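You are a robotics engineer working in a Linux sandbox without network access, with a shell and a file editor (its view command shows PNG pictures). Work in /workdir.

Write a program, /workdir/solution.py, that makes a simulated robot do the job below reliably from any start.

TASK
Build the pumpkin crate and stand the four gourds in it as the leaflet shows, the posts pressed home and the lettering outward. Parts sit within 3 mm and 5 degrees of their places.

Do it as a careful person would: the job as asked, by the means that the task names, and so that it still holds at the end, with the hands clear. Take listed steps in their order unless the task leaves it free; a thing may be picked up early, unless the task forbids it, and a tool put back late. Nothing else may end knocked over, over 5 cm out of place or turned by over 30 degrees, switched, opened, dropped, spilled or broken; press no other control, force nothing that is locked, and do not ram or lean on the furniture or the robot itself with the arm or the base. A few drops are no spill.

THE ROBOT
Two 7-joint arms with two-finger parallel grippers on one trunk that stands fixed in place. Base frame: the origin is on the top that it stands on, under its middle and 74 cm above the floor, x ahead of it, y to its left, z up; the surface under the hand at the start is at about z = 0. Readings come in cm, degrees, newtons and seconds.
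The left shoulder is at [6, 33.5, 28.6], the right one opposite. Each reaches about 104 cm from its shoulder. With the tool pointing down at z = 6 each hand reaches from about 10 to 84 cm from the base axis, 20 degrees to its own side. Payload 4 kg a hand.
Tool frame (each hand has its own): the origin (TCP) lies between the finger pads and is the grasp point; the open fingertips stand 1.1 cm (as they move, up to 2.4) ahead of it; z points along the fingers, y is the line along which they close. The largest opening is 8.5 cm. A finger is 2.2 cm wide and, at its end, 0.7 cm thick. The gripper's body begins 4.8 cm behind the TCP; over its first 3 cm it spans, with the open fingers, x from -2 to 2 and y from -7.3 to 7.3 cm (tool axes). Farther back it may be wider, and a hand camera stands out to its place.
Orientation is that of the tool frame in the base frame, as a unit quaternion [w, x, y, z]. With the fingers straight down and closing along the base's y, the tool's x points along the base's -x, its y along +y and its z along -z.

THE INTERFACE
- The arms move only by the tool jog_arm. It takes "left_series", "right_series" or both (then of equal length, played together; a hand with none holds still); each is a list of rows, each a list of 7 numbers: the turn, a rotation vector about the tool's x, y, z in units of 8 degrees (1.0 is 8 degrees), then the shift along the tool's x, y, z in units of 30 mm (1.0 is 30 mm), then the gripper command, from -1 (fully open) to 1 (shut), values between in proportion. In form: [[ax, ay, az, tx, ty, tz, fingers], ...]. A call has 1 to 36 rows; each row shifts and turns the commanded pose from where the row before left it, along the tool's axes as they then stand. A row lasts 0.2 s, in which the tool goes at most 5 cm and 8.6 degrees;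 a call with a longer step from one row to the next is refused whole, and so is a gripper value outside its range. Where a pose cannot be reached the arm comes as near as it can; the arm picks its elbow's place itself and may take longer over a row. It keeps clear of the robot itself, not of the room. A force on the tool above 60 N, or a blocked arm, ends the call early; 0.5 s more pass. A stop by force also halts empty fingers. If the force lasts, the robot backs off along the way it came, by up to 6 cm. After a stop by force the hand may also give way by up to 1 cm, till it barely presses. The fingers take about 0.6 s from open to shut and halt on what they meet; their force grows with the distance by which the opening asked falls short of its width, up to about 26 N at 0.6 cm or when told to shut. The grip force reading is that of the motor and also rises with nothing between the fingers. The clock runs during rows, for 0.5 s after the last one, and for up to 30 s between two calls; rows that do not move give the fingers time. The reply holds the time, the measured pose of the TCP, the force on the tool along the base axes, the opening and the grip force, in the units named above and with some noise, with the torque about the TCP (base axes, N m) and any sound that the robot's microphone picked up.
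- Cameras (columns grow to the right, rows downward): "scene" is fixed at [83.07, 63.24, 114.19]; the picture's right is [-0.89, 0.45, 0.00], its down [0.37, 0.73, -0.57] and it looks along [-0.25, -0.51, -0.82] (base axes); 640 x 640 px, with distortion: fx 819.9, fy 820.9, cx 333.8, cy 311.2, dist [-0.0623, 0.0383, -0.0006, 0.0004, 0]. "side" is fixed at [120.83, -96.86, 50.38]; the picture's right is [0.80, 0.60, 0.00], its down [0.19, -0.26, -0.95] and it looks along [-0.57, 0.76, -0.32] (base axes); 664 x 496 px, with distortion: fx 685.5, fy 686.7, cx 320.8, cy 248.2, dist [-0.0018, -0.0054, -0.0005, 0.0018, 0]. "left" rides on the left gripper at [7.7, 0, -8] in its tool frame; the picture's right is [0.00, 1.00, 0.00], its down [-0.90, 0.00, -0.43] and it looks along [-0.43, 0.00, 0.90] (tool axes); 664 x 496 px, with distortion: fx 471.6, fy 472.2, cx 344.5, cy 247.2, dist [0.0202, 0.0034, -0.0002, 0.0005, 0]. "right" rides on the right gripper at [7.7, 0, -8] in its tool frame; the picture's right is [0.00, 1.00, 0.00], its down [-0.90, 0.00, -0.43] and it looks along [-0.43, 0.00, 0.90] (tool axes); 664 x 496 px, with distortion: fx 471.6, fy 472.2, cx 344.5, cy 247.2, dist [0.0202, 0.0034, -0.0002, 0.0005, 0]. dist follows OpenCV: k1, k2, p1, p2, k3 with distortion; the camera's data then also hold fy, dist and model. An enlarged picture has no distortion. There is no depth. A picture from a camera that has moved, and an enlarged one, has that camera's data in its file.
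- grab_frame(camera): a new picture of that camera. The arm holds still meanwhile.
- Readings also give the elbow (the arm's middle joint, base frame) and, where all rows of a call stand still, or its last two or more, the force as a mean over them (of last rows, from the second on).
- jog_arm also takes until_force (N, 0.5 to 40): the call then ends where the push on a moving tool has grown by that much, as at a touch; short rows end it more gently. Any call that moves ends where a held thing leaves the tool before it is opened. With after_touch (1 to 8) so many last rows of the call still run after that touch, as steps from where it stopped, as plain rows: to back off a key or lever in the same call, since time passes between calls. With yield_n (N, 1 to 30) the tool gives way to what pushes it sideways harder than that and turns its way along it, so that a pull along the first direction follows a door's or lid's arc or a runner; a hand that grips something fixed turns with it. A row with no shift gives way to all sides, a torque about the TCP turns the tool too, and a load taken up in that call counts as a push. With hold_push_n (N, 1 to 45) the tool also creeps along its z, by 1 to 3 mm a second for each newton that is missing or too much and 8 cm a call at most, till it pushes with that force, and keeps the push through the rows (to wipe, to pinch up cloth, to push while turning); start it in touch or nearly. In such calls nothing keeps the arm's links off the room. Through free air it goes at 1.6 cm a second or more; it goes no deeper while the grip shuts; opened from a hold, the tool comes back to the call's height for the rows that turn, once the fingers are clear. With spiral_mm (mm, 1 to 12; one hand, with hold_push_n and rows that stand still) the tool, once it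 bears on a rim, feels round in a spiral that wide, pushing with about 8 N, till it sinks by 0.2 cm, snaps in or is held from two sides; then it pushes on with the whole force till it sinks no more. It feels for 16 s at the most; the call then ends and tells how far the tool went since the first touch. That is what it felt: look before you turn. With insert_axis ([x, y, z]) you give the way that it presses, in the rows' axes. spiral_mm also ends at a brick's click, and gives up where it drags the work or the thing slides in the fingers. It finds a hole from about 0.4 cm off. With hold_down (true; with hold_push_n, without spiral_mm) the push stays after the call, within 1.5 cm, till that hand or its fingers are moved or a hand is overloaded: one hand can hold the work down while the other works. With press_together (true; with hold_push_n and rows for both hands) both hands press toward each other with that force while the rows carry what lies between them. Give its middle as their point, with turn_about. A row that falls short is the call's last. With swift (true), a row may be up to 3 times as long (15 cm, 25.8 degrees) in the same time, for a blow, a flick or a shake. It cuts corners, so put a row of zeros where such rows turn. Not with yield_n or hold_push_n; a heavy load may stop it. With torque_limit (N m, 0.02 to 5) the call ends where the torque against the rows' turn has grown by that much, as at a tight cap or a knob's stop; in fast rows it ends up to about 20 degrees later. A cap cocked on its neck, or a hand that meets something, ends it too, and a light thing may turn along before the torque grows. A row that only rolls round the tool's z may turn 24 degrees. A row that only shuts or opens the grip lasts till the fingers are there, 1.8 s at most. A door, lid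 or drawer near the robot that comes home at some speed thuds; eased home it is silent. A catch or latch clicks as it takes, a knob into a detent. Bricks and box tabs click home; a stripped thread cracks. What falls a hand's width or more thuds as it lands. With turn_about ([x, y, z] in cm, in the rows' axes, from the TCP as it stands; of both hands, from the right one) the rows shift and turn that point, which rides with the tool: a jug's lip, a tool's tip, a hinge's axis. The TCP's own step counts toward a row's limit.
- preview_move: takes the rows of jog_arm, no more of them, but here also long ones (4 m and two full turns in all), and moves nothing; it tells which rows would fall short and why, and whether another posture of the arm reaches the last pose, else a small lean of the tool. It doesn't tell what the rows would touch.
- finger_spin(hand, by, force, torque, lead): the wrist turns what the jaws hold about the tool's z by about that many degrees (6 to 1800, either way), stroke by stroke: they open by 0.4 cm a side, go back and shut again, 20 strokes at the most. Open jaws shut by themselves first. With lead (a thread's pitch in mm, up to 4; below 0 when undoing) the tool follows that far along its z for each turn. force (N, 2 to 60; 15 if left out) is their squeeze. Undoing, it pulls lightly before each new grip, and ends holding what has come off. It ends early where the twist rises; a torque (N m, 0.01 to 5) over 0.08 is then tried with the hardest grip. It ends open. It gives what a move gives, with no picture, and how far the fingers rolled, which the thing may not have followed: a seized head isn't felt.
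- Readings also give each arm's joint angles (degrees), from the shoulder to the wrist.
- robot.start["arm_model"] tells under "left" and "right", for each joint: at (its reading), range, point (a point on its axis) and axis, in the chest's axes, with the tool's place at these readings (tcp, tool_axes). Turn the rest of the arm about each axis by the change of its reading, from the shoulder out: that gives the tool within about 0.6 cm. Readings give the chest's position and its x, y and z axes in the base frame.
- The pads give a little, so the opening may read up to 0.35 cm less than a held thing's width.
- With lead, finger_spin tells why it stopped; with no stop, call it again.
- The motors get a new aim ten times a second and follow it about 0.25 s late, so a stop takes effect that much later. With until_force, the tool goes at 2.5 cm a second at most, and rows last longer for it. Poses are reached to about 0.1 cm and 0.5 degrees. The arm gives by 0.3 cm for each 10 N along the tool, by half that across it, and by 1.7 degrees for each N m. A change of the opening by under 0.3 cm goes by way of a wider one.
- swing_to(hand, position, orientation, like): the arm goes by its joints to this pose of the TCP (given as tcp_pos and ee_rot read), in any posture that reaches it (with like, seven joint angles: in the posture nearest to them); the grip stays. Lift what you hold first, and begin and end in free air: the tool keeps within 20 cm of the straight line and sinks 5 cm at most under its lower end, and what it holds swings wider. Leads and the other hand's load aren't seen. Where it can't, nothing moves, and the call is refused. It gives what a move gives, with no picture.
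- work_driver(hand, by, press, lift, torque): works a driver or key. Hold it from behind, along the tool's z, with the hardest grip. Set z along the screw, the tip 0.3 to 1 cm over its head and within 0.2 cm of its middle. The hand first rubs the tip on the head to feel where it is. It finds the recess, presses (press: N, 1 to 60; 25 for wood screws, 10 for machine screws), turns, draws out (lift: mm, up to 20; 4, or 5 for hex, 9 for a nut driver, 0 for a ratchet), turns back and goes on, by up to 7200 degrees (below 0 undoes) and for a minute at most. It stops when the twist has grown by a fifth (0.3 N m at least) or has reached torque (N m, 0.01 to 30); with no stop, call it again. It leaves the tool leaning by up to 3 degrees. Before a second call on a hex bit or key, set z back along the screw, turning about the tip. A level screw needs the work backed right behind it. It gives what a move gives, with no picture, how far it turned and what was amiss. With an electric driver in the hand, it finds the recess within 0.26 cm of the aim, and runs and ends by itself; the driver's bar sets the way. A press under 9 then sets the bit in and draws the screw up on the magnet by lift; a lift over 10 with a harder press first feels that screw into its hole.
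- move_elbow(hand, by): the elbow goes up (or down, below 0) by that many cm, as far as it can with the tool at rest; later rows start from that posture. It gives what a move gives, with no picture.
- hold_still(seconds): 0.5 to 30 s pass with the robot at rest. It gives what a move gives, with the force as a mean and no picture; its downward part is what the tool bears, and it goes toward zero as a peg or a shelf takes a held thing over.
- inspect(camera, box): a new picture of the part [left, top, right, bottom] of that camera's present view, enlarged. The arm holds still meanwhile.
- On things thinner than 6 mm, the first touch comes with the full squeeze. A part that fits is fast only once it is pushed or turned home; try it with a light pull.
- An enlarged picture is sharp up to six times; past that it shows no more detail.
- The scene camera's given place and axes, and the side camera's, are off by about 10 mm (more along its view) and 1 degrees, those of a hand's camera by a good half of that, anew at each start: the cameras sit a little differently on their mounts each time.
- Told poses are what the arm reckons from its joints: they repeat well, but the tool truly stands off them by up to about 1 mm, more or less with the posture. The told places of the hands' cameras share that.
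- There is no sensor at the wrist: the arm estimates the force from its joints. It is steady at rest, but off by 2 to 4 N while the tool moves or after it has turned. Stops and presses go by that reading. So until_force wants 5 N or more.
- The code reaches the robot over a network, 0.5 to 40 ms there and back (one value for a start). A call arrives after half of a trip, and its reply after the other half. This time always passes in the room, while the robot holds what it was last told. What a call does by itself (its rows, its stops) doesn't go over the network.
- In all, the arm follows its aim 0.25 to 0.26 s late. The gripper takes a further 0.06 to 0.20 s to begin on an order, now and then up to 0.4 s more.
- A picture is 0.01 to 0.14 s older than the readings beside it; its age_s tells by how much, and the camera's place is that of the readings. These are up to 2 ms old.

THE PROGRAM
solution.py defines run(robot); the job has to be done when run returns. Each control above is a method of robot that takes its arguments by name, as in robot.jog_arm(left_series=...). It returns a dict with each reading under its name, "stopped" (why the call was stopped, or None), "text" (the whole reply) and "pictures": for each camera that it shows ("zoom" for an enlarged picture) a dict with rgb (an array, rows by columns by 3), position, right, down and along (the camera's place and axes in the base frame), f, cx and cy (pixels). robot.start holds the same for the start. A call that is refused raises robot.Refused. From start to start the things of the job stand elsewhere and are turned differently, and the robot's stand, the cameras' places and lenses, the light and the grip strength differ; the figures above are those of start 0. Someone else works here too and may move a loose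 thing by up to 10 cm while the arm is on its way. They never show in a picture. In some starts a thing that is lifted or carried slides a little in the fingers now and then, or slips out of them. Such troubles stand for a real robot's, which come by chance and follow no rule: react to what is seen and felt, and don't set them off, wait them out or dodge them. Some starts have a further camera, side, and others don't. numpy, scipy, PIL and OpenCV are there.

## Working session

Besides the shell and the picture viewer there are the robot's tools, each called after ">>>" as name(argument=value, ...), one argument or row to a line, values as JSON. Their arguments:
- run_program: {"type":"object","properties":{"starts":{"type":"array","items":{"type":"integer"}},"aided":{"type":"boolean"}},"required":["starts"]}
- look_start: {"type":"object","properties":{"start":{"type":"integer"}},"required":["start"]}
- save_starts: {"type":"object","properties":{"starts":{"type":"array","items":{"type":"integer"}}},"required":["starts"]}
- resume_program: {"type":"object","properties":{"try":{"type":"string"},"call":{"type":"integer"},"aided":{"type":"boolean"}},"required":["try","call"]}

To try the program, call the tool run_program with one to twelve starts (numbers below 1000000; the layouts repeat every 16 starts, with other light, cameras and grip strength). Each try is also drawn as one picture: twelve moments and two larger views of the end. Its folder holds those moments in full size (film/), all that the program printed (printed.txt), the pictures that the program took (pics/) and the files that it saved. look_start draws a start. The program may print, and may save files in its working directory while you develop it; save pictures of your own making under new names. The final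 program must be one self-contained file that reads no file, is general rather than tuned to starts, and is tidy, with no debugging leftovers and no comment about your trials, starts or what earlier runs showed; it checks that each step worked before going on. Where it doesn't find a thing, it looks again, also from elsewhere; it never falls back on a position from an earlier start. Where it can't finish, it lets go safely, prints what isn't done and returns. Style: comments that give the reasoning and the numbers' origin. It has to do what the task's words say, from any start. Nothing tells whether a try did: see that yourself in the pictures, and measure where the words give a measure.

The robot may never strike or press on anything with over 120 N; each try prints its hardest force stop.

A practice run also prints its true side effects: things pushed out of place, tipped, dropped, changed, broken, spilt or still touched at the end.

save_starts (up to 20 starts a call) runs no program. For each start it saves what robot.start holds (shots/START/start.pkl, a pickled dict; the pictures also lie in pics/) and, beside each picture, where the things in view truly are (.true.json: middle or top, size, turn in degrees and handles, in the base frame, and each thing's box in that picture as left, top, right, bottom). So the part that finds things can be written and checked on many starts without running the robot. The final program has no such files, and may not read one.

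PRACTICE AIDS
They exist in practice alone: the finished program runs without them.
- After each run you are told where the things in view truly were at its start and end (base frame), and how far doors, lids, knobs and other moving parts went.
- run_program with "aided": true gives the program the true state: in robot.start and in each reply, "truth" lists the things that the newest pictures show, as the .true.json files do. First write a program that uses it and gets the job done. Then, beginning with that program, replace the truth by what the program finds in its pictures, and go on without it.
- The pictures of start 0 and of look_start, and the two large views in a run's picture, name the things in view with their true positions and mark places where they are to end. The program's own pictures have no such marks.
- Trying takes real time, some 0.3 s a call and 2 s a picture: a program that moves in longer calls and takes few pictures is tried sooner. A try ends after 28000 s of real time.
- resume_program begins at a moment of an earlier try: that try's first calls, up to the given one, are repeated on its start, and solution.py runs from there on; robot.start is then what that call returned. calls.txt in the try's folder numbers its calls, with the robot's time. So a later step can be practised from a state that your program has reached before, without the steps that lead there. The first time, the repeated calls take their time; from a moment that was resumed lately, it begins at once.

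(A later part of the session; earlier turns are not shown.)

View /workdir/v/t.png

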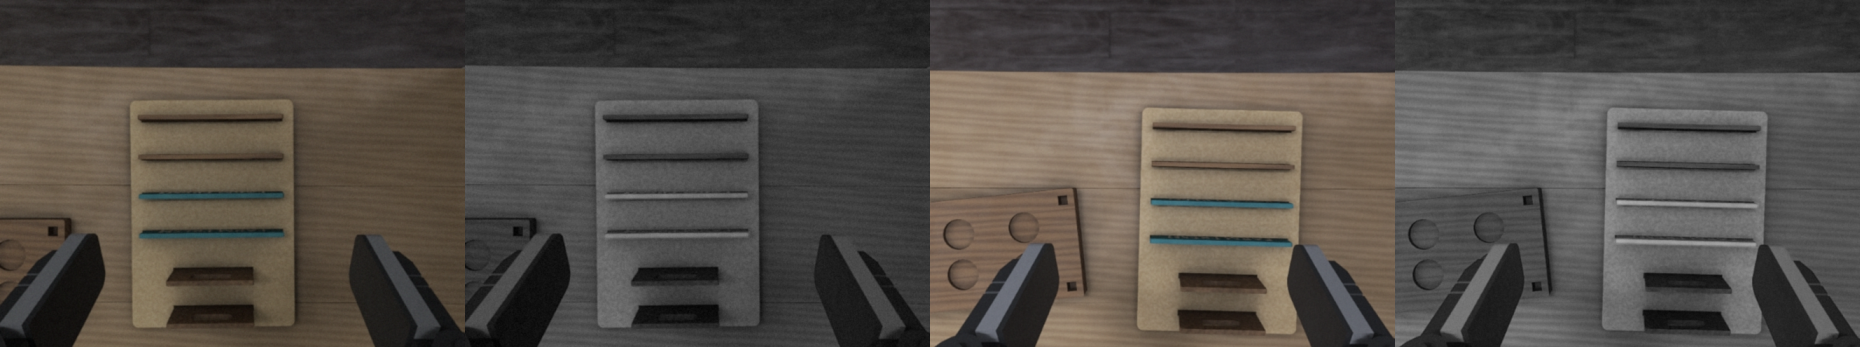

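```bash
cd /workdir && ls && wc -l src/* && cat build.sh && cat src/4_bench.py
```

```text
__pycache__
bench.py
build.sh
case.py
cases
dbg.py
dev.py
drop.py
e1.py
e2.py
e3.py
e4.py
e5.py
e6.py
e7.py
ed.py
finder.py
held.py
jn.py
lab.py
lg.sh
lib0.py
margins.py
mkresume.py
moved.py
pics
rec.py
replay.py
res.py
runs
set1.txt
sheet.py
shots
show.py
snd.py
solution.py
src
src_v2
src_v3
src_v3b
src_v4a
src_v4b
start0
t1.py
t10.py
t11.py
t12.py
t13.py
t14.py
t15.py
t16.py
t17.py
t18.py
t19.py
t2.py
t20.py
t21.py
t22.py
t23.py
t24.py
t3.py
t4.py
t5.py
t6.py
t7.py
t8.py
t9.py
v
   671 src/1_vision.py
   232 src/2_search.py
   227 src/3_arm.py
   444 src/4_bench.py
   625 src/5_job.py
  2199 total
#!/bin/sh
cd /workdir
if [ "$1" = final ]; then cat src/[0-9]_*.py | grep -v '#D$' > solution.py; else cat src/[0-9]_*.py "$@" dev.py > solution.py; fi
python -m py_compile solution.py && wc -l solution.py


# ---------------------------------------------------------------- what stands where


class Kind:
    """What the parts of one kind share. Heights count from the part's origin: it reaches
    from -below to top, and the TCP holds it at grasp. mark shows which way is up."""

    def __init__(self, name, shape, length, width, top, grasp, period, mark=None, below=0.0):
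        self.name, self.shape, self.mark, self.period = name, shape, mark, period
        self.half, self.width, self.top, self.below, self.grasp = length / 2, width, top, below, grasp
        self.plate = width == THICKNESS
        self.opening = width + 1.9  # wide enough for what the cameras may be off by
        self.middle = np.array([0, 0, top / 2 if self.plate else POST_HEIGHT / 2])
        self.flip = about(self.middle, pose(roll=180))


# The fingertips reach up to 2.4 cm past the TCP. These grasps keep them clear of the
# slat under a lettered one, and the palm clear of a gourd's stem.
POST = Kind("post", post_shape(), POST_WIDTH, POST_WIDTH, POST_HEIGHT, 6.0, 90,
            peg_shape(TENON_WIDTH, -TENON_LENGTH, 0), TENON_LENGTH)
PANEL = Kind("end panel", plate_shape(10.4, 6), 10.4, THICKNESS, 6, 4.4, 180, handle_shape())
SLAT = Kind("slat", plate_shape(18.4, 3), 18.4, THICKNESS, 3, 3.6, 180)
GOURD = Kind("gourd", GourdShape(), 4.7, 4.7, 8.3, 4.6, 0, peg_shape(0.55, 7.0, 8.2))


class Part:
    def __init__(self, kind, board, home, colour=None):
        self.kind, self.board, self.home, self.colour = kind, board, home, colour
        self.T = None        # where it was last known to be
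        self.place = None    # its pose on the crate's floor, once it is in
        self.letters = 0     # on a lettered slat, the sign of y on the lettered face
        self.hand = None     # the arm that carries it
        self.span = None     # the width between that arm's pads
        self.held = None     # its pose in that tool's frame
        self.gripped = self.first_seen = None  # that pose on gripping: as known, as seen

    def __str__(self):
        return f"{self.colour or ''} {self.kind.name}".strip()


class Board:
    def __init__(self, arm, width, thickness):
        self.arm, self.width, self.thickness = arm, width, thickness
        self.shape = board_shape(width, thickness)
        self.T = None


def turned(T, period, toward):
    """The same pose of a part with this symmetry, its heading nearest to `toward`."""
    turn = wrap(toward - heading(T))
    return T @ pose(yaw=period * round(turn / period) if period else turn)


def upright(T):
    return pose(T[:3, 3], heading(T))


class Bench:
    """Where everything is, and how the hand cameras find that out."""

    def __init__(self, robot):
        self.left, self.right = Arm(robot, "left"), Arm(robot, "right")
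        self.floor = None
        self.boards = posts, slats = Board(self.left, 19, 1.8), Board(self.right, 21.5, 1.5)
        # The boards' holes and slots (1 cm deep). Plates are taken from the open side first.
        self.parts = [Part(POST, posts, pose((x, y, 0))) for x in (5.5, 12) for y in (-4.5, 4.5)]
        self.parts += [Part(PANEL, slats, pose((x, 0, -1), 90)) for x in (-7.5, -12.5)]
        self.parts += [Part(SLAT, slats, pose((x, 0, -1), 90)) for x in (12.5, 7.5, 2.5, -2.5)]

    def waiting(self, kind, colour=None):
        return [p for p in self.parts if p.kind is kind and p.colour == colour and p.place is None]

    def placed(self, kind=None):
        return [p for p in self.parts if p.place is not None and kind in (None, p.kind)]

    def others(self, *but):
        """Shapes and poses of the parts and boards that stand about."""
        things = [(p.kind.shape, p.T) for p in self.parts if p not in but and p.hand is None]
        things += [(b.shape, b.T) for b in self.boards if b not in but]
        return [(shape, T) for shape, T in things if T is not None]

    def surroundings(self, part):
        return self.others(part) + [(floor_shape(()), self.floor), (leaflet_shape(), np.eye(4))]

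    def look(self, arm):
        view = arm.look()
        view.in_front += [(p.kind.shape, view.tool @ p.held) for p in self.parts if p.hand is arm]
        return view

    def overviews(self, arm, *places):
        """Pictures straight down from these places of the TCP, as long as more are wanted."""
        for at in places:
            arm.travel(hand_pose(at, 0, 25), 22)
            yield self.look(arm)

    # ------------------------------------------------------------ the crate

    def crate_shape(self):
        posts = self.placed(POST)
        shape = floor_shape([s for s in SOCKETS if all(np.linalg.norm(p.place[:2, 3] - s) > 1 for p in posts)])
        for post in posts:
            shape.add(POST.shape, post.place)
        return shape

    def set_floor(self, T):
        self.floor = T
        for part in self.placed():
            part.T = T @ part.place

    def fit_crate(self, views, span=0.5, but=None):
        """The crate stands loose, so its place is brought up to date before each use."""
        found = fit(views, self.crate_shape(), self.floor, [span, span, 0, 0, 0, 3 * span], [1, 1, 0, 0, 0, 3],
                    self.others(but, *self.placed(POST)))
        print('   crate', untwist(inv(self.floor) @ found.T)[[0, 1, 5]], round(found.share, 2), found.count, found.error[[0, 1, 5]])  #D
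        # In flat light a third of its edges fade; a wrong place explains under 0.4 of them.
        if found.good(0.45, 40):
            self.set_floor(found.T)
        return found.good(0.45, 40)

    def find_crate(self, arm):
        shape = self.crate_shape()
        for view in self.overviews(arm, (48, 14 * arm.sign, 35), (42, 0, 35), (52, 0, 30)):
            T = search_flat(view, shape, FLOOR_TOP, (28, 64, -24, 24), np.arange(0, 180, 2))
            if self.floor is not None:
                T = turned(T, 180, heading(self.floor))
            walls = [(p.kind.shape, T @ p.place) for p in self.placed() if p.kind is not POST]
            found = fit([view], shape, T, [0.4, 0.4, 0, 0, 0, 2], [1, 1, 1, 1, 1, 3], self.others(*self.placed()) + walls)
            print('   find crate', untwist(found.T), round(found.share, 2), found.count)  #D
            if found.good(0.6, 60):
                return self.set_floor(at_height(upright(found.T), FLOOR_TOP))
        raise Trouble("the crate's floor was not found")

    def calibrate(self, arm):
        """The camera's place on its mount, from five views of the bare floor at different
        heights and headings."""
        shape, free = floor_shape(SOCKETS), [1, 1, 1, 1, 1, 3]
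        spots = ((-80, 20, 4, 0), (0, 14, 1, 0), (0, 22, 4, -6), (0, 22, 4, 6), (80, 20, 4, 0))
        for _ in range(3):
            self.find_crate(arm)
            x, y = self.floor[:2, 3]
            views, good = [], []
            for yaw, z, out, aside in spots[::-arm.sign]:
                arm.go(hand_pose(apply(pose((x, y, z), yaw), (out, aside, 0)), yaw))
                view = arm.look()
                yaws = heading(self.floor) + np.arange(-4, 5, 2)
                T = search_flat(view, shape, FLOOR_TOP, (x - 3, x + 3, y - 3, y + 3), yaws)
                found = fit([view], shape, T, [0.4, 0.4, 1.5, 0, 0, 0], free)
                found = fit([view], shape, found.T, [0.3, 0.3, 0, 0, 0, 2], free)
                views.append(view)
                good += [(view, found.T)] * int(found.good(0.6))
            if len(good) < 4:
                continue
            fix, T, _ = calibrate(*zip(*good), shape)
            for view in views:
                view.camera = view.told @ fix
            fix, T, worst = calibrate(views, [refine([view], shape, T, free).T for view in views], shape)
            print('   cal', untwist(fix), untwist(T), round(worst, 2))  #D
            if worst < 1.0:
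                arm.fix = fix
                return self.set_floor(T)
        raise Trouble(f"the {arm.side} hand's camera could not be calibrated")

    # ------------------------------------------------------------ the boards

    def board_views(self, board):
        sign = board.arm.sign
        return self.overviews(board.arm, (50, 29 * sign, 35), (44, 22 * sign, 38), (52, 36 * sign, 35))

    def find_board(self, board, but=None):
        """The rim gives the board's place roughly, as slots and the table's edge run beside
        its ends. The parts in it settle that, and which way round it lies."""
        on_it = [p for p in self.parts if p.board is board and p.place is None and p is not but]
        shape = copy.deepcopy(board.shape)
        for part in on_it:
            if part.kind is not GOURD:
                shape.add(part.kind.shape, part.home)
        region = (32, 66, *sorted((10 * board.arm.sign, 50 * board.arm.sign)))
        for view in self.board_views(board):
            T = search_flat(view, board.shape, board.thickness, region, np.arange(-90, 90, 2))
            ways = [T, T @ pose(yaw=180)] if board.T is None else [board.T, turned(T, 180, heading(board.T))]
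            found = best_of(fit([view], shape, way @ pose((x, 0, 0)), [1.2, 0.5, 0, 0, 0, 2], [2, 1, 0, 0, 0, 3])
                            for way in ways for x in (0, -2.2, 2.2))
            print('   board', untwist(found.T), round(found.share, 2), found.count)  #D
            if found.good(0.6, 80):
                for part in on_it:
                    part.T = found.T @ (inv(board.T) @ part.T if part.kind is GOURD else part.home)
                board.T = found.T
                return
        raise Trouble(f"the board on the {board.arm.side} was not found")

    def painted(self, views, part, T, colour):
        """Whether a plate at T has this colour, all along its upper edge and both faces."""
        points = apply(T, [(x, 0, z) for x in np.linspace(-0.8, 0.8, 15) * part.kind.half
                           for z in part.kind.top * np.array([0.5, 0.9])])
        tints = [view.sample(view.project(points), view.tint(colour))[
            view.inside(view.project(points)) & ~view.hidden(points, self.others(part))] for view in views]
        return np.concatenate(tints + [[0]]).mean() > 0.4

    def gourds_in(self, view, colour):
        def outside_crate(points):
            return (np.abs(apply(inv(self.floor), points)[..., :2]) > (11.8, 7.8)).any(-1)

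        return gourd_spots(view, colour, self.boards[0].thickness, outside_crate)

    def find_gourds(self, board):
        for view in self.board_views(board):
            spots = {colour: self.gourds_in(view, colour) for colour in ("orange", "green")}
            if all(len(found) == 2 for found in spots.values()):
                for colour, spot in ((c, s) for c in spots for s in sorted(spots[c], key=lambda s: -s[0])):
                    self.parts.append(Part(GOURD, board, None, colour))
                    self.parts[-1].T = pose(spot)
                return
        raise Trouble("two orange and two green gourds were not found")

    def find_teal_slats(self, board):
        slats = self.waiting(SLAT)
        for view in self.board_views(board):
            teal = [slat for slat in slats if self.painted([view], slat, slat.T, "teal")]
            if len(teal) == 2:
                for slat in teal:
                    slat.colour = "teal"
                return
        raise Trouble("two plain and two lettered slats were not found")

    def survey(self):
        self.left.park()
        self.right.park()
        for board, find_colours in zip(self.boards, (self.find_gourds, self.find_teal_slats)):
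            self.calibrate(board.arm)
            self.find_board(board)
            find_colours(board)
            board.arm.park()
        print([str(p) for p in self.parts])  #D

    # ------------------------------------------------------------ single parts

    def fit_part(self, part, views, T, span, sigma, shrink=2):
        """A gourd is fitted by its colour's outline, as its ribs would mislead, and upright."""
        if part.kind is GOURD:
            views = [view.silhouette(part.colour, shrink) for view in views]
            span, sigma = [*span[:3], 0, 0, 0], [*sigma[:3], 0, 0, 0]
        found = fit(views, part.kind.shape, T, span, sigma, self.others(part))
        print('   fit', part.kind.name, untwist(inv(T) @ found.T), round(found.share, 2), found.count)  #D
        return found

    def follow_gourds(self, view, wanted):
        """Gourds stand loose, so each picture of them brings their places up to date."""
        for colour in ("orange", "green"):
            gourds, spots = self.waiting(GOURD, colour), dict(enumerate(self.gourds_in(view, colour)))
            while gourds and spots:
                distance, gourd, k = min(((np.linalg.norm((g.T[:3, 3] - spot)[:2]), g, k)
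                                          for g in gourds for k, spot in spots.items()), key=lambda pair: pair[0])
                gourds.remove(gourd)
                spot = spots.pop(k)
                # One that is partly hidden seems up to 2 cm off; none is moved by over 10.
                if (1.0 if gourd is wanted else 2.2) < distance < 13:
                    print('   gourd moved', colour, gourd.T[:2, 3], spot)  #D
                    gourd.T = pose(spot, heading(gourd.T))

    def examine(self, arm, part):
        """Find a standing part exactly. A plate is seen from both sides, since from
        straight above its ends merge with those of its slot."""
        kind = part.kind
        if kind.plate:
            spots = [hand_pose(apply(part.T, (-3, aside, kind.top + 16)), heading(part.T), 25) for aside in (-8, 8)]
        else:
            spots = [hand_pose(apply(part.T, (0, 0, kind.top + 6)), heading(part.T))]
        views = []
        for spot in spots:
            arm.travel(arm.within_reach(spot), 15)
            views.append(self.look(arm))
        if not kind.plate:
            self.follow_gourds(views[0], part)
        span = 1.2 if kind is GOURD else 0.6
        found = self.fit_part(part, views, part.T, [span, span, 0, 0, 0, 3], [1, 1, 0, 0, 0, 3])
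        if not found.good(0.5, 20):
            raise Trouble(f"the {part} is not where it was")
        part.T = found.T
        return views

    def lettering(self, part, T, views):
        """+1 if the pale letters are on the +y face of the slat at T, else -1. Along them
        the red light varies by a factor of 2.5, along the bare paint by 1.2."""
        spread = {1: [], -1: []}
        for view in views:
            facing = unit(apply(inv(T), view.eye))[1]
            side = 1 if facing > 0 else -1
            points = apply(T, [(x, side * THICKNESS / 2, z) for x in np.arange(-7, 7, 0.1) for z in (1.4, 1.7, 2.0)])
            at = view.project(points)
            seen = view.inside(at) & ~view.hidden(points, self.others(part))
            if abs(facing) > 0.15 and seen.sum() > 100:
                red = np.log(view.sample(at[seen])[:, 0] + 10)
                spread[side].append(np.percentile(red, 90) - np.percentile(red, 20))
        print('   lettering', {k: np.round(v, 2).tolist() for k, v in spread.items()})  #D
        return max(spread, key=lambda side: np.median(spread[side] or [0.5]))

    def watch(self, place):
        """The left hand looks on from one side, where it sees how a plate hangs in the
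        right one. It comes from near the crate's long axis: the leaflet (x under 36) and
        the arm's reach rule out the rest."""
        arm, axis = self.left, heading(turned(self.floor, 180, 90))
        target = apply(self.floor, (place[0, 3], 0.5 * place[1, 3], 5.5))
        for lean, aside in ((-30, -40), (-30, -33), (-30, 38), (-22, -35), (-22, 30), (-22, -25), (-15, -20)):
            T = aimed(hand_pose((0, 0, 0), axis + aside, lean), (0, 0, 37), target)
            if 30 < np.linalg.norm(arm.wrist(T)) < REACH - 1 and T[0, 3] > 36 and abs(heading(T)) < 125:
                break
        print('   watch', lean, aside, T[:3, 3])  #D
        arm.travel(T, 17)

    def observe(self, part, T, drops, angles):
        """The plate's pose as the left hand sees it against the crate. It is thought to be
        at T, but may have slid along its own plane and pivoted by these amounts."""
        shape, others = part.kind.shape, self.others(part)
        view = self.left.look()
        view.in_front.append((finger_shape(self.right.opening), self.right.T))
        crate = fit([view], self.crate_shape(), self.floor, [0.6, 0.6, 0, 0, 0, 2], [0.5, 0.5, 0.3, 0.5, 0.5, 2],
                    self.others(part, *self.placed(POST)) + [(shape, T)])
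        print('   seen crate', untwist(inv(self.floor) @ crate.T), round(crate.share, 2), crate.count)  #D
        if not crate.good(0.5, 60):
            raise Trouble("the crate is not where it was")
        view.camera = self.floor @ inv(crate.T) @ view.camera
        # Between the posts its ends are hidden, but there it has no play either.
        play = 1.0 if part.place is None else 0.0
        sigma = [play, 0.03, 1, 0, 8, 0.1]
        found = best_of([refine([view], shape, T, sigma, others),
                         fit([view], shape, T, [0.3 * play, 0, 0.3, 0, 2, 0], sigma, others)])
        if not found.good(0.8, 40):
            starts = [T @ pose((0, 0, -drop)) @ about((0, 0, part.kind.top - 0.5), pose(pitch=angle))
                      for drop in drops for angle in angles]
            found = best_of([found] + [fit([view], shape, start, [0.6 * play, 0, 0.8, 0, 3.5, 0], sigma, others)
                                       for start in starts])
        print('   seen', part.kind.name, untwist(inv(T) @ found.T), round(found.share, 2), found.count)  #D
        # Standing on the floor, it has no lower edge to show.
        if not (found.good(0.6, 35) if play else found.good(0.35, 20)):
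            raise Trouble(f"the {part} was not seen at the crate")
        return found.T

    # ------------------------------------------------------------ a lost part

    def views_around(self, arm, middle):
        """A view of one spot from above and four from around that. The spot shows 4 cm
        above their middles, clear of the fingers."""
        target = np.array([np.clip(middle[0], 42, 62), np.clip(middle[1], -42, 42), 2])
        axis = unit(np.cross(target - arm.shoulder, UP))

        def spread(away):
            turns = (twist(np.r_[0, 0, 0, away * axis]) @ pose(roll=roll) @ hand_pose((0, 0, 0), 0, lean)
                     for lean, roll in ((19, 0), (3, 19), (35, 19), (35, -19), (3, -19)))
            tools = (aimed(turn, (0, -4, 38), target) for turn in turns)
            return [T for T in tools if arm.in_range(T) and T[0, 3] > LEAFLET_FOOT - 2]

        # Leaning all of them away from the shoulder brings the wrist nearer, and the other way round.
        tools = max(map(spread, (0, 5, -5, 10, -10, 15, -15)), key=len)
        views = [self.look(arm) for T in tools if arm.get_to(T)]
        if len(views) < 3:
            raise Trouble(f"the {arm.side} hand can't get over the spot")
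        return views

    def find_gourd(self, part, views, middle, relief):
        others, sigma = self.others(part), [2, 2, 2, 25, 25, 0]
        starts = search_gourd(views, part.colour, middle, others, relief)
        views = [view.silhouette(part.colour, 1) for view in views]
        found = best_of([Fit(part.T)] + [fit(views, GOURD.shape, T, [0.8, 0.8, 0.8, 0, 0, 0], sigma, others) for T in starts])
        return refine(views, GOURD.shape, found.T, sigma, others)

    def find_wooden(self, part, views, likely, relief):
        kind, others = part.kind, self.others(part) + [(floor_shape(()), self.floor)]

        def tried(T, nudges=()):
            found = fit_fallen(views, kind.shape, T, others, nudges)
            clear = [relief.over(apply(found.T, outline.points)) > 0.2 for outline in found.outlines]
            if not clear or np.concatenate(clear).mean() < 0.6 or apply(found.T, kind.middle)[0] < LEAFLET_FOOT - 3:
                return Fit(T)  # these are the edges of some other thing
            teal = kind is SLAT and self.painted(views, part, found.T, "teal")
            return found if teal == (part.colour == "teal") else Fit(T)

        if kind.plate:
            corner = (kind.half, THICKNESS / 2, 0)
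            long_edges = [[corner, (x, THICKNESS / 2, z)] for x, z in ((-kind.half, 0), (kind.half, kind.top))]
            nudges = [about((0, 0, z), pose(roll=way * 36 / kind.top)) for z in (0, kind.top) for way in (1, -1)]
            nudges += [pose(by) for by in ((0.4, 0, 0), (-0.4, 0, 0), (0, 0, 1), (0, 0, -1))]
        else:
            long_edges = [[(kind.half, y, z) for z in (0, kind.top)] for y in (kind.half, GROOVE_WIDTH / 2)]
            nudges = [pose((0, 0, z)) for z in (0.5, -0.5, 1.1, -1.1)]
        found = best_of(tried(T) for T in likely)
        if not found.good(0.8, 200):
            found = best_of([found] + [tried(T) for T in search_edges(views, kind.shape, long_edges, self.surroundings(part))])
        return tried(found.T, nudges) if found.count else found

    def right_way_up(self, part, T, views):
        """Of the two poses that the outline allows, the true one. A tenon, stem or hand hole
        tells. A fallen slat still reads about the way it did when it was carried."""
        kind = part.kind

        def evidence(T):
            if kind.mark is not None:
                sigma = [0.2, 0.2, 0.1, 1, 1, 1] if kind is GOURD else [0.02] * 3 + [0.1] * 3
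                body = [] if kind.plate else [(kind.shape, T)]
                return refine(views, kind.mark, T, sigma, self.others(part) + body).share
            if part.letters:
                return 0.2 * self.lettering(part, T, views) * part.letters * (T[:3, 0] @ part.T[:3, 0])
            return 0

        print('   evidence', [(round(evidence(T), 2), round(T[2, 2], 2)) for T in (T, T @ kind.flip)])  #D
        # What stands has hardly turned head over heels.
        T = max((T, T @ kind.flip), key=lambda T: evidence(T) + 0.25 * T[2, 2] ** 3)
        if part.letters:
            part.letters = self.lettering(part, T, views)
        return T

    def locate(self, part, place, picked_at):
        """Find the part, however it lies. The search begins where it was last, and goes on
        over where it came from and all of the table that its hand can get at."""
        arm, kind = part.board.arm, part.kind
        last = apply(part.T, kind.middle)
        spots = [last, picked_at] + [np.array([x, y * arm.sign, 0]) for x in (42, 58) for y in (-12, 10, 32)]
        spots.sort(key=lambda spot: np.linalg.norm((spot - last)[:2]))
        likely = [] if kind is GOURD else [part.T, part.board.T @ part.home, self.floor @ place]
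        second_looks = 2
        arm.grip(8.5)
        while spots:
            middle = spots.pop(0)
            spots = [spot for spot in spots if np.linalg.norm((spot - middle)[:2]) > 6]
            views = self.views_around(arm, middle)
            self.fit_crate(views, 1.5, part)
            relief = Relief(self.surroundings(part), 0.3)
            if kind is GOURD:
                found, share, count = self.find_gourd(part, views, middle, relief), 0.4, 60
            else:
                found, share, count = self.find_wooden(part, views, likely, relief), 0.7, 150
            centre = apply(found.T, kind.middle)
            print('   LOCATE', part, middle, 'at', centre, 'tilt', round(slant(found.T[:3, 2])), round(found.share, 2), found.count)  #D
            # Off to one side, some of the views miss it.
            aside = np.linalg.norm((centre - middle)[:2]) > 8
            if aside and second_looks and found.good(0.85 * share, count / 2):
                spots.insert(0, centre)
                likely.append(found.T)
                second_looks -= 1
            elif found.good(share, count):
                part.T = self.right_way_up(part, found.T, views)
                return arm.park()
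        raise Trouble(f"the {part} was not found")
```

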